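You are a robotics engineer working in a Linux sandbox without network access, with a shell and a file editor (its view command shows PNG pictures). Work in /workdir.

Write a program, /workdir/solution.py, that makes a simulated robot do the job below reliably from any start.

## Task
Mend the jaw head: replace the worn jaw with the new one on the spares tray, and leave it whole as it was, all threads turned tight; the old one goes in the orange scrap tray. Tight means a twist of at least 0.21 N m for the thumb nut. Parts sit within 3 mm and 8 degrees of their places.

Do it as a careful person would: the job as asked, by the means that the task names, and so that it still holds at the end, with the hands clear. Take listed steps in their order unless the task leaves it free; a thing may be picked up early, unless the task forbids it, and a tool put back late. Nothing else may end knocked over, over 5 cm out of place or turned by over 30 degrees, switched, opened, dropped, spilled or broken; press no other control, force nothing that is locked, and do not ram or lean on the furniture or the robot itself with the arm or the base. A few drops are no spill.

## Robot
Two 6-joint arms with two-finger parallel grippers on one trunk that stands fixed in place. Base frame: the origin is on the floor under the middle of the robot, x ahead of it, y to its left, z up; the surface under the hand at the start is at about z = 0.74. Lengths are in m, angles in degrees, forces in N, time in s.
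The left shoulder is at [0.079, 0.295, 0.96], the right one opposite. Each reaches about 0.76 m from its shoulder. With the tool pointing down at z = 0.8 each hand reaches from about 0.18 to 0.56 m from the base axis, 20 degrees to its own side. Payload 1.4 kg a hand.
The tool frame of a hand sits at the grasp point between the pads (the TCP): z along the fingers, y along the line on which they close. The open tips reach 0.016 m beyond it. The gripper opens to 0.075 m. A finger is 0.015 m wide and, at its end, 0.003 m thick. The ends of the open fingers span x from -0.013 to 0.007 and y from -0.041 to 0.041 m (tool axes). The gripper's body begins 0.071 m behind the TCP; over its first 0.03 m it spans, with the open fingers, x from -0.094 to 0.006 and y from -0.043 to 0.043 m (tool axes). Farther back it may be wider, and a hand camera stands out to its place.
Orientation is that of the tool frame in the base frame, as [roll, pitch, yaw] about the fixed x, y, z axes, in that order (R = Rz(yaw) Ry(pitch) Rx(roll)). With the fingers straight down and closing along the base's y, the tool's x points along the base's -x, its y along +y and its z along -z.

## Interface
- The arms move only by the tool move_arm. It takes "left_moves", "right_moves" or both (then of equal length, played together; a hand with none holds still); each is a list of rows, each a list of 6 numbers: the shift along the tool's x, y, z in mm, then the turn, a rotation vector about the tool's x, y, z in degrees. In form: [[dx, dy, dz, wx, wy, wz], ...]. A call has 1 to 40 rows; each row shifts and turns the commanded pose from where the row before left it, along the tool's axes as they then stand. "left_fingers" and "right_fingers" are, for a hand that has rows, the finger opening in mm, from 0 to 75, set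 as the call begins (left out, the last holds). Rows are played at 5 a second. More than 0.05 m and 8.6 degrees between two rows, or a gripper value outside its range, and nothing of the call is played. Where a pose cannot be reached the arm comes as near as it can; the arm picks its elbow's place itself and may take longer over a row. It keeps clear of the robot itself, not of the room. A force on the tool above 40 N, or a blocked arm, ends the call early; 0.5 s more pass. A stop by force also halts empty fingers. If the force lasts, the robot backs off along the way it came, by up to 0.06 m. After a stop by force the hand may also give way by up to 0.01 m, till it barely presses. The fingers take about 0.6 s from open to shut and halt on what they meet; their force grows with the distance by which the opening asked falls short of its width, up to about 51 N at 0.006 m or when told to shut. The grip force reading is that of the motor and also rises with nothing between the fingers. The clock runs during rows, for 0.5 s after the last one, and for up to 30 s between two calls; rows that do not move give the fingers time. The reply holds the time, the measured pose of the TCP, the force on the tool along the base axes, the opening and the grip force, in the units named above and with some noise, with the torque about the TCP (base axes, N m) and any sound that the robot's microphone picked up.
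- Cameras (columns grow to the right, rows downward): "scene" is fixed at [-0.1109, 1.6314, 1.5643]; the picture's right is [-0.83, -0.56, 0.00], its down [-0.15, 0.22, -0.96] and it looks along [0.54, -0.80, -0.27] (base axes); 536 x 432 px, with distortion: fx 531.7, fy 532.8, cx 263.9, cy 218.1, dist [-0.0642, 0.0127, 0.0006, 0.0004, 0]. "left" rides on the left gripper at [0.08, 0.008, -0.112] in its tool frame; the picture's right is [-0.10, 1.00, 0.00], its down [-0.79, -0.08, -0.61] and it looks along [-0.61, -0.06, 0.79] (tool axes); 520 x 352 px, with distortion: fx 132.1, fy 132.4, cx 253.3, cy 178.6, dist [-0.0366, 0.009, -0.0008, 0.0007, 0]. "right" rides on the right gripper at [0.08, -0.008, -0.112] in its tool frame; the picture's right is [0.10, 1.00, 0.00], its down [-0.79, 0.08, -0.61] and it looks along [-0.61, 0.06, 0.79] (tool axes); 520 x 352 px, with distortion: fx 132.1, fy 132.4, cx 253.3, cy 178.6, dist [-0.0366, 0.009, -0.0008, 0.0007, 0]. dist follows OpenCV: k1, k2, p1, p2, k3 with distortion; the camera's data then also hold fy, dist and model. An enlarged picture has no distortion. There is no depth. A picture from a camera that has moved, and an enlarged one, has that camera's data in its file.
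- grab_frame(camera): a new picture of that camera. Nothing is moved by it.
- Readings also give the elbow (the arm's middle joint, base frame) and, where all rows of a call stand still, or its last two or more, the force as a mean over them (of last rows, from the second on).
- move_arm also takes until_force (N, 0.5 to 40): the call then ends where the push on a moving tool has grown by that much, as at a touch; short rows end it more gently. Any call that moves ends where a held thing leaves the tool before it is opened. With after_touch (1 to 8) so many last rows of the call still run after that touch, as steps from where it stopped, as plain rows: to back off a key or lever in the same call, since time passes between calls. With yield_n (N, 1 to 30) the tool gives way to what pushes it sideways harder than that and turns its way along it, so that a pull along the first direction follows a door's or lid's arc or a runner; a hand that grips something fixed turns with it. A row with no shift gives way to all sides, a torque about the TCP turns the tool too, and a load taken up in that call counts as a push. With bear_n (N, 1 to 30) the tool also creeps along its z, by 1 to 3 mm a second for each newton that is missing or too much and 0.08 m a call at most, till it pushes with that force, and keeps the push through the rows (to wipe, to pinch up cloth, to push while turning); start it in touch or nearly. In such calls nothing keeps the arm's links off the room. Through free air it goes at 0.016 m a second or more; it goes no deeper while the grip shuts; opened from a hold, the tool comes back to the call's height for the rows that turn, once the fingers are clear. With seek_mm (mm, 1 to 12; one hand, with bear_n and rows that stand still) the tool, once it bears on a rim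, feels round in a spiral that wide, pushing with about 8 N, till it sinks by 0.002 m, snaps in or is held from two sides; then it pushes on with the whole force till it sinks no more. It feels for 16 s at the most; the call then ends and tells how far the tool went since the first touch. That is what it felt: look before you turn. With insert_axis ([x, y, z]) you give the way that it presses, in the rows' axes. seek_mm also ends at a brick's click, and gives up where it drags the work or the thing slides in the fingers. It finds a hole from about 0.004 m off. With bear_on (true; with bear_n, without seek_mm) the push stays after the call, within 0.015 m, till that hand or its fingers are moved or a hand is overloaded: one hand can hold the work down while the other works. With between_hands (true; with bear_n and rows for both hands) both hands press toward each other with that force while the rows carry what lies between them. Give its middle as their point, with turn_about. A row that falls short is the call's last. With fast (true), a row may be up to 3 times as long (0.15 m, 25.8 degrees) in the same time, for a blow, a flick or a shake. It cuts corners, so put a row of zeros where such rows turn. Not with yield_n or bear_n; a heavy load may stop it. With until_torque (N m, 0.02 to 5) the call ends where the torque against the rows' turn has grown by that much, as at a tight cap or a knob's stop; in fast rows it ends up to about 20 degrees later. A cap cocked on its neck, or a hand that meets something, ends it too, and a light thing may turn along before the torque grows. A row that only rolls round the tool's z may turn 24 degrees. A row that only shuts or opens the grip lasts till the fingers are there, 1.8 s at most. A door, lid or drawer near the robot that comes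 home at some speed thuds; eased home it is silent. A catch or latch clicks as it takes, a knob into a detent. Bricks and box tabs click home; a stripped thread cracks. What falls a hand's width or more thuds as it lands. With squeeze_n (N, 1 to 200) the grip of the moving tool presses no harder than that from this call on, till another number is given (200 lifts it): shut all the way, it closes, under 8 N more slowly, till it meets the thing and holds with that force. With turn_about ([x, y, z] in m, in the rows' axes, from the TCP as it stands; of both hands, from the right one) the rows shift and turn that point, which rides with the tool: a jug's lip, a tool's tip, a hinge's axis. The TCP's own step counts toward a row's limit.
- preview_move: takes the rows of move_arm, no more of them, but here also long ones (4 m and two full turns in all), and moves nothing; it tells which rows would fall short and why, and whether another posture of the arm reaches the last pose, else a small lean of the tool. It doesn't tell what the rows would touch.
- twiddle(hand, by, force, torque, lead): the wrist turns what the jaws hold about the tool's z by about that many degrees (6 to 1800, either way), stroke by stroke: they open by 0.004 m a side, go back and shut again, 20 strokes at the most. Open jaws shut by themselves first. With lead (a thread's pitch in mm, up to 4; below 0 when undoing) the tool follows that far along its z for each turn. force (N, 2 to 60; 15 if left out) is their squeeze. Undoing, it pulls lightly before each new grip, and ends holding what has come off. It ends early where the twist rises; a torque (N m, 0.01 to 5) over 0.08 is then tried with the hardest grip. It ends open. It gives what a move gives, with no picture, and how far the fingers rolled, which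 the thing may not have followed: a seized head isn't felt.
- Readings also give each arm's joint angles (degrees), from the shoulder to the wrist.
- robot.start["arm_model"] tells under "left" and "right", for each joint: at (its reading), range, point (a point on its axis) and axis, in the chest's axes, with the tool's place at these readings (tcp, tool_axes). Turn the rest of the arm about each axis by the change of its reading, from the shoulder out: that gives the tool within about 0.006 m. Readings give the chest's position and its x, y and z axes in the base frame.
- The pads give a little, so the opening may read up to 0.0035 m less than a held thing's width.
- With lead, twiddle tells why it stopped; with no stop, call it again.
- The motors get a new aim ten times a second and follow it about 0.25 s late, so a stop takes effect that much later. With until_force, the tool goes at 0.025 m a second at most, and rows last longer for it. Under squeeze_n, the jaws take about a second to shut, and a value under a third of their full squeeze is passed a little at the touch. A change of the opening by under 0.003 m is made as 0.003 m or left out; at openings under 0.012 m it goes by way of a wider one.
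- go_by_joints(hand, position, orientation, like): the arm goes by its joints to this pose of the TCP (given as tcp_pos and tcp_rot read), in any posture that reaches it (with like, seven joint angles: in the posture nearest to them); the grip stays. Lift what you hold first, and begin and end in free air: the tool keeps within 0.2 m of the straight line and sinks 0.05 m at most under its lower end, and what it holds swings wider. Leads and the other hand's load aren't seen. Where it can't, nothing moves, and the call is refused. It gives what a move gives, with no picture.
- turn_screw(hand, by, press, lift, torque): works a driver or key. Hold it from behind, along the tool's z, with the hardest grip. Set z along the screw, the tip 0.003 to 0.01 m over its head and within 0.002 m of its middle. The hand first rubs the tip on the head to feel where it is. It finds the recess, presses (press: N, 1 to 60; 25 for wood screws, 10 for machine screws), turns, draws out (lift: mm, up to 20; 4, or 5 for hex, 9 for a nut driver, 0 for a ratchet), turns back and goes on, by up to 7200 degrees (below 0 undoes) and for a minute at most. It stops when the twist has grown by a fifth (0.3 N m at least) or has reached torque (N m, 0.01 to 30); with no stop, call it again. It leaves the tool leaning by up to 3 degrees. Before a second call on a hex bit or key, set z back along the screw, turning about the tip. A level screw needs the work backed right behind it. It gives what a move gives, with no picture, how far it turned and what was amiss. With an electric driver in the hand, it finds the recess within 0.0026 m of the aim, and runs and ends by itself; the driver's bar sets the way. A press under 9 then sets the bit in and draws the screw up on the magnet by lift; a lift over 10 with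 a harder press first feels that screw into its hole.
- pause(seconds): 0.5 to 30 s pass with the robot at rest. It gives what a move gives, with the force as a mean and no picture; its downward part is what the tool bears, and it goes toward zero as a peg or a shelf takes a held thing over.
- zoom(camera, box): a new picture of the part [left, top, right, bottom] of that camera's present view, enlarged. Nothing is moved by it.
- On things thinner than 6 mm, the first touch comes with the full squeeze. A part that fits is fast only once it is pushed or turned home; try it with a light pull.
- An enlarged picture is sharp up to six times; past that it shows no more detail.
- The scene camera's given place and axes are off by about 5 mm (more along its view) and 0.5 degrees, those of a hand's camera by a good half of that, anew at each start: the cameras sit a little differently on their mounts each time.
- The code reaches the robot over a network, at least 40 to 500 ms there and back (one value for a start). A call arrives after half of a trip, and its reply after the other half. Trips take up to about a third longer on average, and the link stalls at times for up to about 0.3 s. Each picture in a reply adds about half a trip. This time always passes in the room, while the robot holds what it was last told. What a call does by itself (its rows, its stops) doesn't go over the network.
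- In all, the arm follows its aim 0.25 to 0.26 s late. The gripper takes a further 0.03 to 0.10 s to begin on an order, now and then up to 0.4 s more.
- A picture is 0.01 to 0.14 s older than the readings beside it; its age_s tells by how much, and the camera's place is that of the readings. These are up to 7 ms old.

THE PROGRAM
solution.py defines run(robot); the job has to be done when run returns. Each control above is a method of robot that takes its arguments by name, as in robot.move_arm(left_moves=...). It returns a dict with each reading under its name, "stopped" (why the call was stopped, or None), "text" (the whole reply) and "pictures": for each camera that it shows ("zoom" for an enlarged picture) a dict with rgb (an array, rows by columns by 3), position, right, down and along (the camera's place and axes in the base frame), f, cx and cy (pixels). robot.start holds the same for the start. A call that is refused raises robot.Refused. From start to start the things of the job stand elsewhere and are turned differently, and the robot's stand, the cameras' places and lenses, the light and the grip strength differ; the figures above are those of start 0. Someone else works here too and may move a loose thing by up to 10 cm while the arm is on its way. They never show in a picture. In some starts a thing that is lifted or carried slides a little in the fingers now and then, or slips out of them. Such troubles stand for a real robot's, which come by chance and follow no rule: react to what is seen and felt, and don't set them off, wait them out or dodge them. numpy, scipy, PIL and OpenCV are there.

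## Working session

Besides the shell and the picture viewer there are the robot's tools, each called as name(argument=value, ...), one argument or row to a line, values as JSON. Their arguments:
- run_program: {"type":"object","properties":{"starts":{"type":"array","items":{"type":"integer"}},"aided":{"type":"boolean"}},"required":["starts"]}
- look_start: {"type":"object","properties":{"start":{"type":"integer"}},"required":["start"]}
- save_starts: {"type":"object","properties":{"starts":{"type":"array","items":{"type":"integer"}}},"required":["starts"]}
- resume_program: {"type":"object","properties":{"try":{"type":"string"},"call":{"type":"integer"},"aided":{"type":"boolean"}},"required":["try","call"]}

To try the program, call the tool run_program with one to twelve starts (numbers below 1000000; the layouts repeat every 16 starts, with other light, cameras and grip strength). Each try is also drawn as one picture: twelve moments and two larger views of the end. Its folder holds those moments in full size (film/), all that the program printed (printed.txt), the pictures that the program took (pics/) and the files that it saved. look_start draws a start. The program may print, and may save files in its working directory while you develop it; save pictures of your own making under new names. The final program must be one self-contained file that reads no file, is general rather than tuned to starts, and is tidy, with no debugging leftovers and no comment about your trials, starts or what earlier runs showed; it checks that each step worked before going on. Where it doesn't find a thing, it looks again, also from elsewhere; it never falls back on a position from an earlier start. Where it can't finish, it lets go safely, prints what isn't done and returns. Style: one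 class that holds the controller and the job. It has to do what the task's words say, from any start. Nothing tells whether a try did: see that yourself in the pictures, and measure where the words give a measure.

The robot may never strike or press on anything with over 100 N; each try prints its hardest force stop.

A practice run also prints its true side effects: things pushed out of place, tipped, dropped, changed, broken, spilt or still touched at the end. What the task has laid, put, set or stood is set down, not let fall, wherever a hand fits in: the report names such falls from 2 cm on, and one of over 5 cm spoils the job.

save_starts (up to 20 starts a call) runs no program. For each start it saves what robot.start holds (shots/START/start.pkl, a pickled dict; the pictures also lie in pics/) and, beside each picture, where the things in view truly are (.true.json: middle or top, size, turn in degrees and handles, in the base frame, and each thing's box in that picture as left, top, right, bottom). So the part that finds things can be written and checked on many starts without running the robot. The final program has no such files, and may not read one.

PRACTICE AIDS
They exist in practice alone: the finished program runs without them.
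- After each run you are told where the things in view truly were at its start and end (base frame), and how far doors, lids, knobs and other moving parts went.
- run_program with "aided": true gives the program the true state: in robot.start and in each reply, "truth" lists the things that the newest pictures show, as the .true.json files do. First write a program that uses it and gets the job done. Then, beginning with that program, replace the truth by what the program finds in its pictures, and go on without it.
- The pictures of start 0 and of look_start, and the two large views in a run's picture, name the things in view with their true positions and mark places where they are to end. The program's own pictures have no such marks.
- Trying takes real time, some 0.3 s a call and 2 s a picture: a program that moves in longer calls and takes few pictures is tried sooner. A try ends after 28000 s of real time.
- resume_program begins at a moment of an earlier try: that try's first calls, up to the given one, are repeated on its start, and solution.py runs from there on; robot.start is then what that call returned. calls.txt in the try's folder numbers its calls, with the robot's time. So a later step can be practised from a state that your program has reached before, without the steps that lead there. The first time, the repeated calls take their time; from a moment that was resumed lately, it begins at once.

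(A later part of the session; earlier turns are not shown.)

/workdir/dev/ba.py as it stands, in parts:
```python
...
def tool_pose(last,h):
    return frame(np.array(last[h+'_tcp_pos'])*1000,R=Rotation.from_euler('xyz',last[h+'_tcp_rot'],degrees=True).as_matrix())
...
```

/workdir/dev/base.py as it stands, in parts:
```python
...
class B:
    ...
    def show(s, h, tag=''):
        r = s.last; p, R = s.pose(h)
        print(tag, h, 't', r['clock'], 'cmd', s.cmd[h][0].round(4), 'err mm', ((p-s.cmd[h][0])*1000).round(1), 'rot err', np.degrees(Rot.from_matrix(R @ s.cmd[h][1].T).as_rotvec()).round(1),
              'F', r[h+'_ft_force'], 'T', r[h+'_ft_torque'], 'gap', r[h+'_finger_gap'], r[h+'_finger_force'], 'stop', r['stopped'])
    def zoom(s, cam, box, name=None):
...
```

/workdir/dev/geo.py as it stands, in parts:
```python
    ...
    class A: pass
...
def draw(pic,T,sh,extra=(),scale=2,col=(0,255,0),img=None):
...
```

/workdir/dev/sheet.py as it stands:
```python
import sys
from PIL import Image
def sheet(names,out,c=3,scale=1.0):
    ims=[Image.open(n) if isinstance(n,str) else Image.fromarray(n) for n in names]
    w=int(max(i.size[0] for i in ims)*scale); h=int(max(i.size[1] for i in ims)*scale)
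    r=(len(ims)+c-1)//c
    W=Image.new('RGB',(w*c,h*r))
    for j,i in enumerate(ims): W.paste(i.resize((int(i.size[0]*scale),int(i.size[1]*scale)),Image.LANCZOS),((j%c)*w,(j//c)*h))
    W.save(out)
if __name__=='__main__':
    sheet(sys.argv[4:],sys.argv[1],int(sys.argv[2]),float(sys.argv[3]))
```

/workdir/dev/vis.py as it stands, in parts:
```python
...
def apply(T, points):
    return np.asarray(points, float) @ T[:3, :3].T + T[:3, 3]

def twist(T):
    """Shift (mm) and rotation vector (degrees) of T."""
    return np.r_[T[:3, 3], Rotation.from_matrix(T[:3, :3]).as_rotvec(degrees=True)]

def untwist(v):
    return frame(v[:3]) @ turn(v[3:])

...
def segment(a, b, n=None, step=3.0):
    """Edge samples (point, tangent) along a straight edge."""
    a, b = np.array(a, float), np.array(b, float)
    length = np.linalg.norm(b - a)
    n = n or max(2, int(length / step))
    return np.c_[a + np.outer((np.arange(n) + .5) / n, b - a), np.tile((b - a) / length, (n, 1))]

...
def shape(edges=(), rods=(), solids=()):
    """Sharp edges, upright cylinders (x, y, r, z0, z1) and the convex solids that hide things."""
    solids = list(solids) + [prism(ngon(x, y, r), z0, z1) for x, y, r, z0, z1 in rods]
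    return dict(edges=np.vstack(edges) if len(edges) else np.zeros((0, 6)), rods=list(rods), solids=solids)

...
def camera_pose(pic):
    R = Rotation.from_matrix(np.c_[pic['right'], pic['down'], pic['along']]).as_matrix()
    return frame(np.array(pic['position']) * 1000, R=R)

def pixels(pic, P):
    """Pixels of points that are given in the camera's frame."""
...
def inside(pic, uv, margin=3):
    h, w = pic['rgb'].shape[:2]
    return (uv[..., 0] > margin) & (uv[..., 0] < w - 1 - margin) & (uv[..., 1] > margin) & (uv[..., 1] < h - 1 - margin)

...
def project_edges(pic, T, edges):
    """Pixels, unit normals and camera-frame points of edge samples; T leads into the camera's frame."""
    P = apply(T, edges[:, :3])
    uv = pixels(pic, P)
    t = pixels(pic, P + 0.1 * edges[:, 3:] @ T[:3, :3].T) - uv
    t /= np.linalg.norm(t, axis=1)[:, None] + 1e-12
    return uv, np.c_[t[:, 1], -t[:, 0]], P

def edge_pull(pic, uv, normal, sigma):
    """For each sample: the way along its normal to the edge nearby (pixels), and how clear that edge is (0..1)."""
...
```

run_program(
  starts=[0,1,3,4,6,14],
  aided=true,
)

```text
start 0: the program ran to its end; ended at 76 s after 81 calls; force stops 0; side effects: none; picture: runs/005_start0/film.png
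truly, at the start (base frame, m): jaw middle [0.504, 0.201, 0.781], turned 135.0 degrees; jaw middle [0.466, -0.165, 0.765], turned -14.0 degrees; cam ring middle [0.508, 0.18, 0.812], turned -90.0 degrees; funnel bridge middle [0.525, 0.18, 0.82], turned -90.0 degrees; thumb nut middle [0.525, 0.25, 0.82], turned -90.0 degrees; thumb nut middle [0.525, 0.11, 0.82], turned -90.0 degrees; orange scrap tray top [0.64, -0.12, 0.744], turned -90.0 degrees; spares tray middle [0.47, -0.166, 0.748], turned -104.0 degrees
truly, at the end (base frame, m): jaw middle [0.546, 0.159, 0.781], turned -45.0 degrees; jaw middle [0.504, 0.201, 0.781], turned 135.0 degrees; jaw middle [0.466, -0.165, 0.765], turned -14.0 degrees; cam ring middle [0.508, 0.18, 0.812], turned -90.0 degrees; funnel bridge middle [0.525, 0.18, 0.82], turned -90.0 degrees; thumb nut middle [0.525, 0.25, 0.82], turned -90.0 degrees; thumb nut middle [0.525, 0.11, 0.82], turned -90.0 degrees; worn jaw middle [0.504, 0.159, 0.781], turned -135.0 degrees; orange scrap tray top [0.64, -0.12, 0.744], turned -90.0 degrees; spares tray middle [0.47, -0.166, 0.748], turned -104.0 degrees
4047 0.3143 0.85  ] err mm [-1.1 -0.4  1.2] rot err [-0.  -0.1  0. ] F [-1.0, -0.8, -0.1] T [0.01, 0.02, 0.02] gap 0.0749 0.0 stop None
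go left t 44.5 cmd [0.2995 0.1866 0.82  ] err mm [ 2.1 -1.5  1.5] rot err [-0.3 -0.5 -0.3] F [0.0, 0.0, 0.4] T [-0.01, 0.03, -0.01] gap 0.0749 0.1 stop None
go left t 46.4 cmd [0.3638 0.1958 0.92  ] err mm [-2.1 -1.3 -3.2] rot err [0.  0.6 0. ] F [1.3, -0.8, -0.1] T [-0.03, -0.02, 0.0] gap 0.0749 0.1 stop None
go left t 48.0 cmd [0.4282 0.205  0.95  ] err mm [-1.4  0.1  1.2] rot err [ 0.2 -0.1  0.2] F [-0.2, 0.9, -0.3] T [-0.03, -0.02, 0.0] gap 0.0749 0.1 stop None
go left t 50.7 cmd [0.25 0.42 0.98] err mm [ 1.6  1.6 -0.1] rot err [0.2 0.2 0. ] F [0.5, -0.2, -0.3] T [-0.01, 0.04, 0.04] gap 0.0749 0.0 stop None
go right t 54.8 cmd [0.3522 0.0017 0.97  ] err mm [-0.3 -0.3  0.2] rot err [ 0.   0.  -0.3] F [-0.4, -0.7, -0.6] T [0.03, 0.01, 0.0] gap 0.0749 0.1 stop None
go right t 56.5 cmd [0.3801 0.0304 0.92  ] err mm [ 1.5 -0.1  3.3] rot err [ 0.1 -0.1 -0.2] F [-0.5, 0.3, 0.5] T [-0.02, 0.02, 0.02] gap 0.0749 0.1 stop None
go right t 57.9 cmd [0.4079 0.0591 0.92  ] err mm [-2.4 -1.5  0.3] rot err [-0.1  0.2 -0.1] F [0.1, -1.0, -1.2] T [-0.02, 0.02, 0.0] gap 0.0749 0.1 stop None
go right t 59.4 cmd [0.4192 0.0133 0.92  ] err mm [-1.2  0.2 -3.3] rot err [-0.4 -0.1 -0.2] F [0.2, 1.1, -1.1] T [-0.01, -0.02, 0.0] gap 0.0749 0.0 stop None
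go right t 61.0 cmd [ 0.4306 -0.0325  0.87  ] err mm [-0.4  1.   0.1] rot err [-0.1 -0.2 -0.1] F [-0.4, 0.5, 0.0] T [-0.06, -0.03, -0.01] gap 0.0749 0.0 stop None
go right t 64.2 cmd [0.3156 0.0789 0.87  ] err mm [ 0.4 -0.7  0.3] rot err [ 0.2 -0.   0.2] F [-0.1, -0.9, 0.1] T [0.04, -0.01, 0.05] gap 0.0749 0.0 stop None
go right t 66.7 cmd [ 0.3035 -0.0486  0.85  ] err mm [ 0.4  1.1 -1.6] rot err [-0.6 -0.3  0. ] F [0.4, 0.8, -0.5] T [0.0, 0.0, 0.0] gap 0.0749 0.1 stop None
go right t 69.6 cmd [0.4427 0.095  0.88  ] err mm [-3.3 -1.4  0.4] rot err [-0.2  0.4  0.1] F [-0.8, -0.5, -0.1] T [-0.02, -0.01, -0.02] gap 0.0749 0.1 stop None
go right t 71.3 cmd [0.3975 0.0483 0.92  ] err mm [-1.  -0.7 -4.8] rot err [-0.5  0.   0.1] F [-0.2, -0.5, -0.9] T [-0.02, 0.0, 0.0] gap 0.0749 0.0 stop None
go right t 72.9 cmd [0.3522 0.0017 0.97  ] err mm [ 0.4 -0.1 -3.9] rot err [-0.4  0.1  0.1] F [1.4, -0.1, -0.4] T [0.0, 0.05, -0.02] gap 0.0749 0.0 stop None
go right t 76.0 cmd [ 0.25 -0.42  0.98] err mm [-1.1 -0.2 -0.6] rot err [-0.6 -0.  -0. ] F [-0.4, 0.9, -0.6] T [0.0, -0.04, -0.03] gap 0.0749 0.1 stop None

start 1: the program ran to its end; ended at 79 s after 81 calls; force stops 0; side effects: none; picture: runs/005_start1/film.png
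truly, at the start (base frame, m): jaw middle [0.504, 0.151, 0.781], turned 135.0 degrees; jaw middle [0.41, -0.182, 0.765], turned 36.0 degrees; cam ring middle [0.508, 0.13, 0.812], turned -90.0 degrees; funnel bridge middle [0.525, 0.13, 0.82], turned -90.0 degrees; thumb nut middle [0.525, 0.2, 0.82], turned -90.0 degrees; thumb nut middle [0.525, 0.06, 0.82], turned -90.0 degrees; worn jaw middle [0.504, 0.109, 0.781], turned -135.0 degrees; orange scrap tray top [0.64, -0.17, 0.744], turned -90.0 degrees; spares tray middle [0.413, -0.18, 0.748], turned -54.0 degrees
truly, at the end (base frame, m): jaw middle [0.546, 0.109, 0.781], turned -45.0 degrees; jaw middle [0.504, 0.151, 0.781], turned 135.0 degrees; jaw middle [0.41, -0.182, 0.765], turned 36.0 degrees; cam ring middle [0.508, 0.13, 0.812], turned -90.0 degrees; funnel bridge middle [0.525, 0.13, 0.82], turned -90.0 degrees; thumb nut middle [0.525, 0.2, 0.82], turned -90.0 degrees; thumb nut middle [0.525, 0.06, 0.82], turned -90.0 degrees; worn jaw middle [0.504, 0.109, 0.781], turned -135.0 degrees; orange scrap tray top [0.64, -0.17, 0.744], turned -90.0 degrees; spares tray middle [0.413, -0.18, 0.748], turned -54.0 degrees
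43.7 cmd [0.4185 0.2754 0.85  ] err mm [-1.7  1.1 -0.2] rot err [ 0.1 -0.1  0.2] F [-0.3, 0.6, -0.4] T [0.01, -0.03, 0.03] gap 0.075 0.0 stop None
go left t 46.5 cmd [0.3012 0.1586 0.82  ] err mm [ 1.5 -0.8 -0.1] rot err [-0.2  0.1 -0.2] F [0.7, -1.4, 0.1] T [-0.01, -0.02, 0.01] gap 0.075 0.0 stop None
go left t 48.6 cmd [0.3661 0.1615 0.92  ] err mm [-3.1 -1.2 -3.2] rot err [0.1 0.4 0.2] F [-0.2, 0.2, -0.8] T [0.03, 0.0, 0.05] gap 0.075 0.0 stop None
go left t 50.2 cmd [0.4311 0.1643 0.95  ] err mm [-0.2 -0.1  0.8] rot err [-0.1 -0.3  0.2] F [-0.2, 0.9, 0.0] T [-0.01, 0.02, 0.03] gap 0.075 0.0 stop None
go left t 52.9 cmd [0.25 0.42 0.98] err mm [0.7 1.4 0.9] rot err [ 0.4 -0.1 -0. ] F [-0.3, -0.7, -0.5] T [0.01, -0.04, 0.03] gap 0.075 0.1 stop None
go right t 56.9 cmd [ 0.3684 -0.0148  0.97  ] err mm [-0.2 -1.5  3.6] rot err [ 0.3 -0.  -0.2] F [-0.3, -0.9, -0.5] T [-0.01, 0.02, -0.03] gap 0.075 0.0 stop None
go right t 58.8 cmd [0.3977 0.0123 0.92  ] err mm [ 0.1 -0.5  3.8] rot err [ 0.4 -0.2 -0.2] F [-1.4, -0.6, 0.6] T [-0.02, 0.03, 0.0] gap 0.075 0.1 stop None
go right t 60.2 cmd [0.4271 0.0395 0.92  ] err mm [-0.7  0.2  2.6] rot err [ 0.3  0.1 -0. ] F [-0.6, 0.5, 0.2] T [-0.01, 0.0, 0.04] gap 0.075 0.1 stop None
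go right t 61.9 cmd [ 0.4359 -0.0069  0.92  ] err mm [-1.5  1.9 -1.9] rot err [-0. -0.  0.] F [1.5, 2.4, -0.8] T [-0.01, 0.01, 0.0] gap 0.075 0.1 stop None
go right t 63.5 cmd [ 0.4447 -0.0532  0.87  ] err mm [ 1.  -1.4  2.5] rot err [ 0.1 -0.  -0.2] F [-0.1, 0.1, -0.8] T [0.0, 0.01, 0.02] gap 0.075 0.1 stop None
go right t 66.8 cmd [0.3361 0.0643 0.87  ] err mm [-1.   1.   0.9] rot err [ 0.3 -0.2  0.2] F [0.0, 0.4, 0.1] T [-0.01, -0.02, -0.02] gap 0.075 0.1 stop None
go right t 69.4 cmd [ 0.317  -0.0624  0.85  ] err mm [-0.1  1.2 -3.5] rot err [-0.3  0.1 -0.3] F [-0.2, 0.4, -0.6] T [0.01, -0.01, -0.03] gap 0.075 0.0 stop None
go right t 72.5 cmd [0.4638 0.0734 0.88  ] err mm [-1.5  0.9 -0.4] rot err [-0.   0.2  0.1] F [-0.3, -1.4, -0.1] T [0.01, 0.0, 0.02] gap 0.075 0.1 stop None
go right t 74.3 cmd [0.4161 0.0293 0.92  ] err mm [-1.   0.3 -1.9] rot err [-0.2 -0.1  0.4] F [0.0, -0.3, -0.6] T [0.03, 0.0, 0.01] gap 0.075 0.1 stop None
go right t 76.0 cmd [ 0.3684 -0.0148  0.97  ] err mm [ 2.5  1.5 -1. ] rot err [-0.  -0.1  0.1] F [0.2, 0.2, 0.4] T [-0.03, -0.04, -0.03] gap 0.075 0.1 stop None
go right t 79.2 cmd [ 0.25 -0.42  0.98] err mm [-0.7  1.8 -1.2] rot err [-0.2  0.  -0.1] F [-0.7, 0.4, -0.1] T [-0.02, 0.01, 0.0] gap 0.075 0.1 stop None

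start 3: the program ran to its end; ended at 78 s after 81 calls; force stops 0; side effects: none; picture: runs/005_start3/film.png
truly, at the start (base frame, m): jaw middle [0.285, -0.349, 0.765], turned -10.0 degrees; cam ring middle [0.522, -0.196, 0.812], turned -135.0 degrees; funnel bridge middle [0.534, -0.209, 0.82], turned -135.0 degrees; thumb nut middle [0.583, -0.159, 0.82], turned -135.0 degrees; thumb nut middle [0.484, -0.258, 0.82], turned -135.0 degrees; worn jaw middle [0.504, -0.209, 0.781], turned 180.0 degrees; orange scrap tray top [0.403, -0.502, 0.744], turned -135.0 degrees; spares tray middle [0.289, -0.35, 0.748], turned -100.0 degrees; scrap tray middle [0.403, -0.502, 0.755], turned -135.0 degrees
truly, at the end (base frame, m): jaw middle [0.534, -0.239, 0.781], turned -90.0 degrees; jaw middle [0.534, -0.179, 0.781], turned 90.0 degrees; jaw middle [0.285, -0.349, 0.765], turned -10.0 degrees; cam ring middle [0.522, -0.196, 0.812], turned -135.0 degrees; funnel bridge middle [0.534, -0.209, 0.82], turned -135.0 degrees; thumb nut middle [0.583, -0.159, 0.82], turned -135.0 degrees; thumb nut middle [0.484, -0.258, 0.82], turned -135.0 degrees; worn jaw middle [0.504, -0.209, 0.781], turned 180.0 degrees; orange scrap tray top [0.403, -0.502, 0.744], turned -135.0 degrees; spares tray middle [0.289, -0.35, 0.748], turned -100.0 degrees; scrap tray middle [0.403, -0.502, 0.755], turned -135.0 degrees
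0.97  ] err mm [ 2.  -1.4 -3.7] rot err [-0.1  0.1 -0.1] F [0.5, -0.4, 0.9] T [-0.04, 0.01, 0.04] gap 0.075 0.0 stop None
go left t 41.7 cmd [0.25 0.42 0.98] err mm [-0.9 -1.6  0.2] rot err [ 0.1 -0.1  0.1] F [0.9, 0.2, 0.1] T [0.0, 0.01, 0.06] gap 0.075 0.0 stop None
go right t 44.6 cmd [ 0.4358 -0.2279  0.95  ] err mm [-1.8  1.4  1.1] rot err [ 0.1 -0.2 -0.1] F [0.6, 0.1, 0.7] T [0.03, 0.03, -0.05] gap 0.075 0.1 stop None
go right t 47.0 cmd [ 0.534 -0.209  0.92 ] err mm [-4.   0.4  0.1] rot err [-0.1  0.3 -0.1] F [-1.5, 0.5, 0.1] T [-0.01, -0.01, -0.04] gap 0.075 0.1 stop None
go right t 49.0 cmd [ 0.5536 -0.2052  0.9   ] err mm [-0.7  1.  -2.7] rot err [ 0.   0.3 -0. ] F [0.7, 0.4, -0.1] T [0.02, 0.0, 0.02] gap 0.075 0.2 stop None
go right t 52.2 cmd [ 0.5302 -0.1894  0.9   ] err mm [-1.1 -2.2  1.1] rot err [-0.2 -0.2 -0.4] F [-1.6, 0.0, 0.0] T [-0.02, -0.01, -0.01] gap 0.075 0.0 stop None
go right t 54.6 cmd [ 0.5265 -0.1697  0.9   ] err mm [0.4 0.4 2.8] rot err [ 0.4 -0.2 -0.6] F [-1.0, -0.8, -1.5] T [0.01, -0.01, -0.01] gap 0.075 0.1 stop None
go right t 59.6 cmd [ 0.5378 -0.2286  0.9   ] err mm [-1.4  1.4  2.3] rot err [ 0.3 -0.1  0.8] F [-1.2, -0.3, -0.1] T [0.0, 0.03, 0.02] gap 0.075 0.0 stop None
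go right t 62.0 cmd [ 0.5415 -0.2483  0.9   ] err mm [-1.8  2.1  2.4] rot err [-0.2 -0.3  0.7] F [-1.3, 0.2, 0.2] T [0.03, 0.0, 0.03] gap 0.075 0.0 stop None
go right t 64.8 cmd [ 0.4788 -0.24    0.92  ] err mm [ 0.9 -0.3 -2.5] rot err [-0.1  0.3 -0.3] F [-0.4, 0.3, -0.1] T [-0.06, 0.0, -0.02] gap 0.075 0.0 stop None
go right t 67.0 cmd [ 0.4162 -0.2316  0.82  ] err mm [ 0.5  0.3 -1. ] rot err [-0.4  0.4 -0.2] F [0.5, 1.0, 0.2] T [0.01, -0.01, 0.01] gap 0.075 0.1 stop None
go right t 69.5 cmd [ 0.3678 -0.1391  0.85  ] err mm [-1.5  0.1 -1.1] rot err [ 0.4 -0.2  0.4] F [0.6, -0.6, 0.0] T [-0.02, 0.0, 0.0] gap 0.075 0.1 stop None
go right t 72.3 cmd [ 0.3274 -0.2996  0.82  ] err mm [2.3 2.9 3.1] rot err [-0.1 -0.5 -0. ] F [1.4, 0.3, -0.3] T [-0.05, -0.02, -0.04] gap 0.075 0.1 stop None
go right t 74.3 cmd [ 0.3816 -0.2637  0.92  ] err mm [-1.1 -1.7 -3.1] rot err [-0.1  0.3  0. ] F [-0.8, -0.3, -0.7] T [-0.01, -0.02, 0.04] gap 0.075 0.1 stop None
go right t 76.0 cmd [ 0.4358 -0.2279  0.95  ] err mm [-3.9  0.1  1.9] rot err [ 0.2 -0.1 -0. ] F [0.3, -0.3, -0.1] T [-0.01, -0.02, 0.0] gap 0.075 0.1 stop None
go right t 78.4 cmd [ 0.25 -0.42  0.98] err mm [ 3.  -2.1  0. ] rot err [-0.1 -0.3  0.1] F [0.6, -0.8, 1.0] T [0.03, -0.04, 0.01] gap 0.075 0.0 stop None

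start 4: the program ran to its end; ended at 77 s after 81 calls; force stops 0; side effects: none; picture: runs/005_start4/film.png
truly, at the start (base frame, m): jaw middle [0.504, 0.251, 0.781], turned 135.0 degrees; jaw middle [0.477, -0.076, 0.765], turned -21.0 degrees; cam ring middle [0.508, 0.23, 0.812], turned -90.0 degrees; funnel bridge middle [0.525, 0.23, 0.82], turned -90.0 degrees; thumb nut middle [0.525, 0.3, 0.82], turned -90.0 degrees; thumb nut middle [0.525, 0.16, 0.82], turned -90.0 degrees; worn jaw middle [0.504, 0.209, 0.781], turned -135.0 degrees; orange scrap tray top [0.64, -0.07, 0.744], turned -90.0 degrees; spares tray middle [0.481, -0.077, 0.748], turned -111.0 degrees; scrap tray middle [0.64, -0.07, 0.755], turned -90.0 degrees
truly, at the end (base frame, m): jaw middle [0.546, 0.209, 0.781], turned -45.0 degrees; jaw middle [0.504, 0.251, 0.781], turned 135.0 degrees; jaw middle [0.477, -0.076, 0.765], turned -21.0 degrees; cam ring middle [0.508, 0.23, 0.812], turned -90.0 degrees; funnel bridge middle [0.525, 0.23, 0.82], turned -90.0 degrees; thumb nut middle [0.525, 0.3, 0.82], turned -90.0 degrees; thumb nut middle [0.525, 0.16, 0.82], turned -90.0 degrees; worn jaw middle [0.504, 0.209, 0.781], turned -135.0 degrees; orange scrap tray top [0.64, -0.07, 0.744], turned -90.0 degrees
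7 cmd [0.3916 0.3512 0.85  ] err mm [-0.5 -1.3  0.7] rot err [-0.  0. -0.] F [0.1, -0.2, -0.1] T [0.02, 0.01, -0.03] gap 0.075 0.0 stop None
go left t 45.4 cmd [0.3    0.2133 0.82  ] err mm [ 3.4 -0.   1.8] rot err [-0.4 -0.4 -0.2] F [-0.1, -0.2, -0.2] T [0.0, 0.04, 0.01] gap 0.075 0.1 stop None
go left t 47.4 cmd [0.3631 0.2291 0.92  ] err mm [-2.5 -2.2 -2.8] rot err [-0.2  0.2  0.1] F [-0.1, 0.2, -0.7] T [0.01, -0.02, 0.03] gap 0.075 0.1 stop None
go left t 49.0 cmd [0.4261 0.2449 0.95  ] err mm [-0.4 -1.7  0.3] rot err [ 0.1 -0.1 -0.1] F [-0.6, -0.8, -0.3] T [0.02, 0.01, 0.0] gap 0.075 0.1 stop None
go left t 51.4 cmd [0.25 0.42 0.98] err mm [ 0.2 -1.1 -0.1] rot err [ 0.4 -0.2 -0.1] F [1.6, -0.1, 0.8] T [0.02, -0.01, 0.0] gap 0.075 0.0 stop None
go right t 55.5 cmd [0.337  0.0157 0.97  ] err mm [0.4 0.9 0.1] rot err [ 0.2 -0.1 -0.5] F [-1.1, -0.1, -0.7] T [-0.01, -0.04, 0.02] gap 0.0748 0.1 stop None
go right t 57.3 cmd [0.3634 0.0458 0.92  ] err mm [2.8 1.4 3.4] rot err [ 0.2 -0.3  0. ] F [-0.2, 0.2, 0.0] T [0.0, 0.02, 0.03] gap 0.0748 0.1 stop None
go right t 58.7 cmd [0.3898 0.0758 0.92  ] err mm [ 1.8 -0.   0.1] rot err [-0.  -0.2 -0.1] F [0.4, 0.0, 0.3] T [0.01, -0.02, -0.02] gap 0.0748 0.1 stop None
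go right t 60.4 cmd [0.4033 0.0307 0.92  ] err mm [-0.6  0.8 -3. ] rot err [-0.  -0.  -0.1] F [-2.2, -1.2, -0.1] T [0.03, -0.02, -0.05] gap 0.0748 0.1 stop None
go right t 62.0 cmd [ 0.4169 -0.0145  0.87  ] err mm [-0.6  0.4  0.7] rot err [-0.2 -0.  -0.3] F [-1.0, 0.2, 0.0] T [0.03, 0.0, 0.01] gap 0.0748 0.2 stop None
go right t 65.2 cmd [0.2966 0.091  0.87  ] err mm [ 0.4 -1.2 -0.1] rot err [-0.1  0.2  0.3] F [0.1, -0.9, 0.4] T [-0.01, -0.04, 0.01] gap 0.0748 0.0 stop None
go right t 67.8 cmd [ 0.2908 -0.0369  0.85  ] err mm [ 0.9  1.4 -2.5] rot err [-0.3 -0.  -0.3] F [-0.7, 0.4, 0.8] T [0.0, -0.01, 0.0] gap 0.0748 0.0 stop None
go right t 70.8 cmd [0.4227 0.1134 0.88  ] err mm [ 0.7 -2.4  0.3] rot err [-0.3 -0.1 -0.3] F [-0.7, 0.3, 1.0] T [-0.01, -0.01, 0.0] gap 0.0748 0.0 stop None
go right t 72.5 cmd [0.3799 0.0646 0.92  ] err mm [ 0.8 -1.2 -4.3] rot err [-0.4  0.2  0. ] F [-1.5, -2.6, -0.2] T [0.03, -0.03, 0.01] gap 0.0748 0.0 stop None
go right t 74.2 cmd [0.337  0.0157 0.97  ] err mm [ 3.3  3.4 -2.8] rot err [ 0.2 -0.1  0.1] F [0.2, 0.4, -0.3] T [-0.01, -0.03, 0.01] gap 0.0748 0.2 stop None
go right t 77.3 cmd [ 0.25 -0.42  0.98] err mm [-1.2 -1.5  0. ] rot err [-0.4 -0.3  0. ] F [-0.6, 0.0, -1.6] T [0.02, -0.02, -0.04] gap 0.0748 0.0 stop None

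start 6: the program ran to its end; ended at 87 s after 81 calls; force stops 0; side effects: none; picture: runs/005_start6/film.png
truly, at the start (base frame, m): jaw middle [0.504, 0.151, 0.781], turned 135.0 degrees; jaw middle [0.394, -0.192, 0.765], turned 19.0 degrees; cam ring middle [0.508, 0.13, 0.812], turned -90.0 degrees; funnel bridge middle [0.525, 0.13, 0.82], turned -90.0 degrees; thumb nut middle [0.525, 0.2, 0.82], turned -90.0 degrees; thumb nut middle [0.525, 0.06, 0.82], turned -90.0 degrees; worn jaw middle [0.504, 0.109, 0.781], turned -135.0 degrees; orange scrap tray top [0.64, -0.17, 0.744], turned -90.0 degrees; spares tray middle [0.397, -0.191, 0.748], turned -71.0 degrees
truly, at the end (base frame, m): jaw middle [0.546, 0.109, 0.781], turned -45.0 degrees; jaw middle [0.504, 0.151, 0.781], turned 135.0 degrees; jaw middle [0.394, -0.192, 0.765], turned 19.0 degrees; cam ring middle [0.508, 0.13, 0.812], turned -90.0 degrees; funnel bridge middle [0.525, 0.13, 0.82], turned -90.0 degrees; thumb nut middle [0.525, 0.2, 0.82], turned -90.0 degrees; thumb nut middle [0.525, 0.06, 0.82], turned -90.0 degrees; worn jaw middle [0.504, 0.109, 0.781], turned -135.0 degrees; orange scrap tray top [0.64, -0.17, 0.744], turned -90.0 degrees; spares tray middle [0.397, -0.191, 0.748], turned -71.0 degrees
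  ] err mm [-1.1 -0.5 -0.2] rot err [-0.  -0.1 -0.1] F [-0.2, -0.5, -0.1] T [-0.01, 0.02, -0.01] gap 0.075 0.0 stop None
go left t 51.5 cmd [0.3012 0.1586 0.82  ] err mm [ 0.2  0.2 -0.7] rot err [-0.3 -0.  -0.2] F [0.0, 0.5, 0.2] T [-0.01, 0.0, -0.01] gap 0.075 0.1 stop None
go left t 53.8 cmd [0.3661 0.1615 0.92  ] err mm [-2.6 -1.3 -3.4] rot err [0.2 0.4 0. ] F [0.5, -0.9, 1.5] T [-0.02, 0.01, 0.02] gap 0.075 0.0 stop None
go left t 55.6 cmd [0.4311 0.1643 0.95  ] err mm [-1.4 -0.9  1.2] rot err [ 0.1 -0.3 -0.1] F [-0.1, 0.2, 0.8] T [-0.01, 0.02, -0.01] gap 0.075 0.1 stop None
go left t 58.5 cmd [0.25 0.42 0.98] err mm [ 0.6 -0.3 -0.1] rot err [ 0.3 -0.1 -0. ] F [0.8, 0.4, 1.0] T [-0.01, -0.02, 0.04] gap 0.075 0.2 stop None
go right t 62.6 cmd [ 0.3684 -0.0148  0.97  ] err mm [-0.3 -1.4  1.5] rot err [ 0.5 -0.2 -0.3] F [-0.7, -0.9, -0.2] T [0.03, 0.01, 0.02] gap 0.0747 0.1 stop None
go right t 64.8 cmd [0.3977 0.0123 0.92  ] err mm [ 0.1 -0.7  4.1] rot err [ 0.1 -0.1 -0.2] F [-0.2, -1.5, -0.1] T [-0.04, -0.02, 0.01] gap 0.0747 0.0 stop None
go right t 66.3 cmd [0.4271 0.0395 0.92  ] err mm [-1.9 -2.4  0.5] rot err [-0.2  0.1 -0. ] F [-0.8, -0.2, 0.2] T [-0.04, 0.02, -0.01] gap 0.0747 0.0 stop None
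go right t 68.2 cmd [ 0.4359 -0.0069  0.92  ] err mm [-1.   1.1  0.7] rot err [ 0.3 -0.1 -0.1] F [-0.8, -0.3, -0.1] T [-0.01, -0.02, -0.03] gap 0.0747 0.1 stop None
go right t 70.0 cmd [ 0.4447 -0.0532  0.87  ] err mm [-0.2  1.1  3.5] rot err [ 0.1 -0.5  0. ] F [1.0, 0.4, 0.5] T [-0.01, 0.01, 0.02] gap 0.0747 0.1 stop None
go right t 73.5 cmd [0.3361 0.0643 0.87  ] err mm [-0.8 -0.1  1. ] rot err [ 0.3 -0.3  0.3] F [-0.1, -1.7, 0.3] T [0.01, 0.0, 0.01] gap 0.0747 0.1 stop None
go right t 76.5 cmd [ 0.317  -0.0624  0.85  ] err mm [-0.5  1.1 -0.6] rot err [-0.1 -0.1  0. ] F [0.1, -0.6, -0.8] T [0.02, -0.04, -0.01] gap 0.0747 0.1 stop None
go right t 79.8 cmd [0.4638 0.0734 0.88  ] err mm [-2.8 -0.6  0.8] rot err [-0.   0.2  0.1] F [-0.3, -1.0, 0.1] T [0.01, 0.03, -0.01] gap 0.0747 0.1 stop None
go right t 82.0 cmd [0.4161 0.0293 0.92  ] err mm [-1.1 -0.3 -1.3] rot err [ 0.1 -0.1  0.2] F [-1.1, -1.0, -0.6] T [0.03, -0.02, 0.0] gap 0.0747 0.1 stop None
go right t 83.7 cmd [ 0.3684 -0.0148  0.97  ] err mm [ 1.3  1.8 -2.2] rot err [ 0.1 -0.1  0.1] F [0.6, 0.4, -0.5] T [0.02, -0.02, -0.05] gap 0.0747 0.0 stop None
go right t 87.2 cmd [ 0.25 -0.42  0.98] err mm [-1.3 -0.1 -1.2] rot err [-0.1 -0.3  0.2] F [0.1, 0.0, -0.4] T [-0.01, 0.01, -0.02] gap 0.0747 0.1 stop None

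start 14: the program ran to its end; ended at 98 s after 81 calls; force stops 0; side effects: none; picture: runs/005_start14/film.png
truly, at the start (base frame, m): jaw middle [0.504, 0.151, 0.781], turned 135.0 degrees; jaw middle [0.463, -0.069, 0.765], turned -5.0 degrees; cam ring middle [0.508, 0.13, 0.812], turned -90.0 degrees; funnel bridge middle [0.525, 0.13, 0.82], turned -90.0 degrees; thumb nut middle [0.525, 0.2, 0.82], turned -90.0 degrees; thumb nut middle [0.525, 0.06, 0.82], turned -90.0 degrees; worn jaw middle [0.504, 0.109, 0.781], turned -135.0 degrees; orange scrap tray top [0.64, -0.17, 0.744], turned -90.0 degrees; spares tray middle [0.466, -0.069, 0.748], turned -95.0 degrees; leaflet middle [0.749, 0.199, 0.873], turned -85.0 degrees
truly, at the end (base frame, m): jaw middle [0.546, 0.109, 0.781], turned -45.0 degrees; jaw middle [0.504, 0.151, 0.781], turned 135.0 degrees; jaw middle [0.463, -0.069, 0.765], turned -5.0 degrees; cam ring middle [0.508, 0.13, 0.812], turned -90.0 degrees; funnel bridge middle [0.525, 0.13, 0.82], turned -90.0 degrees; thumb nut middle [0.525, 0.2, 0.82], turned -90.0 degrees; thumb nut middle [0.525, 0.06, 0.82], turned -90.0 degrees; worn jaw middle [0.504, 0.109, 0.781], turned -135.0 degrees; orange scrap tray top [0.64, -0.17, 0.744], turned -90.0 degrees
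54 0.85  ] err mm [-1.6  0.2  0.1] rot err [ 0.3 -0.2  0.1] F [-0.6, -0.5, 0.0] T [0.0, -0.03, 0.01] gap 0.0749 0.0 stop None
go left t 58.1 cmd [0.3012 0.1586 0.82  ] err mm [ 2.6 -0.6  0.6] rot err [-0.4 -0.5 -0.2] F [-0.4, -0.7, -0.6] T [0.0, -0.02, -0.01] gap 0.0749 0.1 stop None
go left t 60.9 cmd [0.3661 0.1615 0.92  ] err mm [-2.3 -0.3 -4.1] rot err [ 0.1  0.4 -0.1] F [-0.8, -0.6, -1.0] T [0.0, 0.0, 0.0] gap 0.0749 0.0 stop None
go left t 62.8 cmd [0.4311 0.1643 0.95  ] err mm [-2.7  0.5 -0.7] rot err [ 0.1 -0.3  0.2] F [-0.3, 0.4, -0.6] T [0.01, -0.01, 0.0] gap 0.0749 0.1 stop None
go left t 66.1 cmd [0.25 0.42 0.98] err mm [ 1.9 -2.3  0.3] rot err [0.1 0.3 0.1] F [0.4, 0.2, 0.8] T [-0.01, -0.04, -0.02] gap 0.0749 0.0 stop None
go right t 70.4 cmd [ 0.3684 -0.0148  0.97  ] err mm [-1.4 -2.2  1.1] rot err [ 0.3  0.2 -0.1] F [0.2, -1.4, -0.6] T [0.06, 0.02, 0.0] gap 0.0749 0.1 stop None
go right t 73.0 cmd [0.3977 0.0123 0.92  ] err mm [-1.3 -1.   4.2] rot err [ 0.3 -0.   0.2] F [-2.0, -1.9, -0.3] T [0.0, 0.02, -0.02] gap 0.0749 0.1 stop None
go right t 74.6 cmd [0.4271 0.0395 0.92  ] err mm [-2.8 -2.3  1.8] rot err [0.1 0.1 0.2] F [-2.3, -1.4, -0.4] T [0.0, -0.01, -0.02] gap 0.0749 0.2 stop None
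go right t 77.0 cmd [ 0.4359 -0.0069  0.92  ] err mm [-1.  -0.3  1.6] rot err [ 0.5  0.  -0.1] F [-1.8, -0.8, -1.1] T [0.02, -0.01, 0.0] gap 0.0749 0.1 stop None
go right t 78.8 cmd [ 0.4447 -0.0532  0.87  ] err mm [1.1 1.7 5.8] rot err [-0.  -0.4 -0. ] F [-0.3, -0.4, 0.4] T [0.0, -0.02, -0.01] gap 0.0749 0.0 stop None
go right t 82.8 cmd [0.3361 0.0643 0.87  ] err mm [-1.4 -0.2  2.1] rot err [ 0.3 -0.   0.3] F [-0.3, -0.7, 0.3] T [0.0, 0.0, -0.01] gap 0.0749 0.0 stop None
go right t 86.1 cmd [ 0.317  -0.0624  0.85  ] err mm [ 0.   1.2 -1.3] rot err [-0.3  0.  -0.2] F [0.6, 0.5, -0.1] T [-0.03, 0.01, -0.02] gap 0.0749 0.1 stop None
go right t 89.9 cmd [0.4638 0.0734 0.88  ] err mm [-3.6 -1.2  2.8] rot err [-0.3  0.2  0.1] F [0.3, -0.6, -0.1] T [-0.05, -0.02, -0.03] gap 0.0749 0.2 stop None
go right t 92.4 cmd [0.4161 0.0293 0.92  ] err mm [-1.9 -2.1 -2.6] rot err [-0.   0.3  0. ] F [-2.9, -1.3, -1.0] T [-0.03, -0.04, -0.01] gap 0.0749 0.0 stop None
go right t 94.3 cmd [ 0.3684 -0.0148  0.97  ] err mm [ 0.9  2.2 -2.4] rot err [ 0.3 -0.4  0.2] F [0.1, 0.0, 0.4] T [0.03, 0.01, 0.0] gap 0.0749 0.0 stop None
go right t 98.3 cmd [ 0.25 -0.42  0.98] err mm [ 0.1  4.6 -1.1] rot err [-0.2 -0.   0.1] F [-1.7, 1.6, -0.7] T [-0.01, -0.04, 0.01] gap 0.0749 0.0 stop None
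```

```bash
cd /workdir; python3 dev/sheet.py /tmp/a.png 4 0.75 $(for s in 0 1 3 4 6 14; do echo runs/005_start$s/G_left_45.png runs/005_start$s/V_left_01.png; done) runs/005_start0/V_right_00.png runs/005_start1/V_right_01.png runs/005_start6/V_right_02.png runs/005_start14/V_right_05.png
```

```text
(no output)
```

View /tmp/a.png

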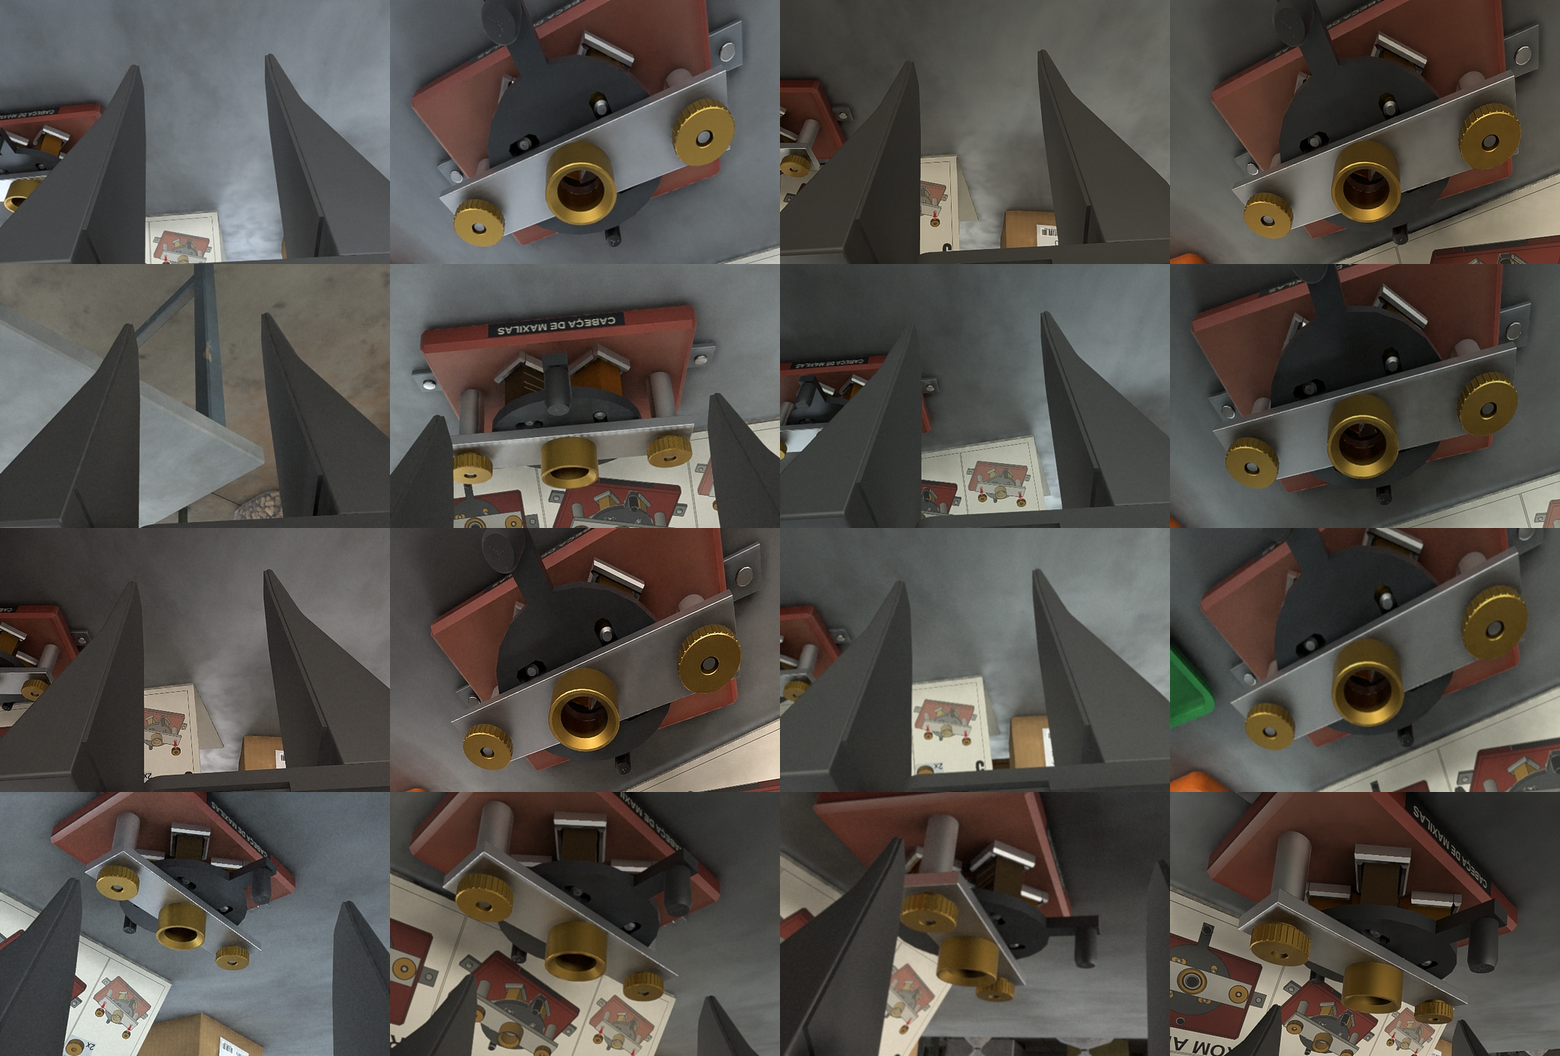

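```bash
cd /workdir; cat > dev/fing.py <<'EOF'
from ba import *
ZS=[15,8,0,-15,-35,-55]
F0={}
for i,(xf,xn,yo) in enumerate(zip([0,-4,-9,-19,-33,-46],[6]*6,[2.5,4,6,14,24,33])): F0[f'xf{i}']=xf;F0[f'xn{i}']=xn;F0[f'yo{i}']=yo;F0[f'xo{i}']=6;F0[f'yi{i}']=0
F0['zt']=16
def finger_shape(g,gap):
    E=[]
    for s in (1,-1):
        zs=[g['zt']-1]+ZS[1:]
        for line in ([(g[f'xf{i}'],g[f'yi{i}'],z) for i,z in enumerate(zs)],[(g[f'xo{i}'],g[f'yo{i}'],z) for i,z in enumerate(zs)]):
            for a,b in zip(line,line[1:]): E.append(segment([a[0],s*(gap/2+a[1]),a[2]],[b[0],s*(gap/2+b[1]),b[2]],6))
        E.append(segment([g['xn0']-1,s*(gap/2+0.5),g['zt']],[g['xn0']-1,s*(gap/2+2),g['zt']],3))
    return shape(E)
EOF
cat > /tmp/t.py <<'EOF'
import sys,pickle,time; sys.path.insert(0,'dev')
from fing import *; from sheet import sheet
np.set_printoptions(precision=2,suppress=True,linewidth=150)
views=[]
for s in (0,1,3,4,6,14):
  for h in ('left','right'):
    ds=[pickle.load(open(f'runs/005_start{s}/G_{h}_{g}.pkl','rb')) for g in (75,45,20)]
    T0=inv(camera_pose(ds[0]['pic']))@tool_pose(ds[0]['last'],h)
    views.append(dict(pics=[d['pic'] for d in ds],gaps=[d['last'][h+'_finger_gap']*1000 for d in ds],T0=T0,T=T0.copy(),h=h))
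g=dict(F0); free=[k for k in g if k[:2] in('xf','yo','xo')]+['zt']
def step(sigma,geo):
    n=len(free); N=n+6*len(views); A=np.zeros((N,N)); b=np.zeros(N); res=[]
    for vi,v in enumerate(views):
        T=v['T']
        for pic,gap in zip(v['pics'],v['gaps']):
            E=finger_shape(g,gap)['edges']; m=inside(pic,pixels(pic,apply(T,E[:,:3])),6)
            uv,nn,P=project_edges(pic,T,E[m]); pull,c=edge_pull(pic,uv,nn,sigma)
            J=np.stack([((pixels(pic,apply(T,finger_shape({**g,k:g[k]+.01},gap)['edges'][m,:3]))-uv)*nn).sum(1)*100*geo for k in free]+[((pixels(pic,apply(T@untwist(.01*d),E[m,:3]))-uv)*nn).sum(1)*100 for d in np.eye(6)],1)
            w=c/(1+(pull/sigma)**2)/sigma**2; idx=np.r_[np.arange(n),n+6*vi+np.arange(6)]
            A[np.ix_(idx,idx)]+=J.T@(J*w[:,None]); b[idx]+=J.T@(w*pull); res+=list(pull[c>.3])
        pr=1/np.array([3,3,3,.3,.3,.3])**2; i=n+6*vi+np.arange(6); A[i,i]+=pr; b[i]-=pr*twist(inv(v['T0'])@T)
    i=np.arange(n); A[i,i]+=1/6**2; b[:n]-=np.array([g[k]-F0[k] for k in free])/36
    x=np.linalg.solve(A,b)
    for i,k in enumerate(free): g[k]+=x[i]
    for vi,v in enumerate(views): v['T']=v['T']@untwist(x[n+6*vi:n+6*vi+6])
    return np.std(res),len(res)
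for sg,geo in [(16,0),(16,0),(12,1),(12,1),(8,1),(8,1),(6,1),(5,1),(4,1),(3,1),(3,1),(2,1),(2,1),(1.5,1),(1.5,1),(1,1),(1,1)]: r=step(sg,geo)
print(r,{k:round(float(g[k]),2) for k in free})
for v in views: print(v['h'],twist(inv(v['T0'])@v['T']))
pickle.dump((views,g),open('/tmp/fing.pkl','wb'))
sheet([draw(views[k]['pics'][j],views[k]['T'],finger_shape(g,views[k]['gaps'][j]),scale=1) for k,j in ((0,0),(0,1),(0,2),(3,0),(5,1),(6,2))],'/tmp/a.png',3)
EOF
python3 /tmp/t.py
```

```text
(np.float64(0.4700340781577275), 3754) {'xf0': -2.71, 'yo0': 2.32, 'xo0': 6.44, 'xf1': -9.11, 'yo1': 3.6, 'xo1': 6.5, 'xf2': -16.3, 'yo2': 5.07, 'xo2': 6.31, 'xf3': -25.35, 'yo3': 7.56, 'xo3': 6.72, 'xf4': -37.47, 'yo4': 16.05, 'xo4': 6.65, 'xf5': -51.95, 'yo5': 24.17, 'xo5': 6.82, 'zt': 14.95}
left [-1.6   1.    0.83 -0.28  0.08  0.12]
right [-0.35 -0.86  1.52  0.21  0.1  -0.01]
left [-1.11 -1.    3.72 -0.22  0.05 -0.04]
right [-1.79 -0.68  2.36 -0.04 -0.29  0.06]
left [ 1.14  0.57 -0.11 -0.08 -0.19  0.32]
right [-2.99 -0.97  7.04  0.09  0.14  0.06]
left [-0.01  0.1   2.43 -0.15 -0.32  0.16]
right [-2.   -0.76  9.35  0.36  0.18 -0.01]
left [1.96 1.83 2.79 0.23 0.3  0.05]
right [-0.51  0.44  2.31  0.1   0.01  0.08]
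left [ 2.8  -2.09  1.99  0.16  0.    0.05]
right [-2.18 -0.5   4.45 -0.29 -0.1  -0.24]
```

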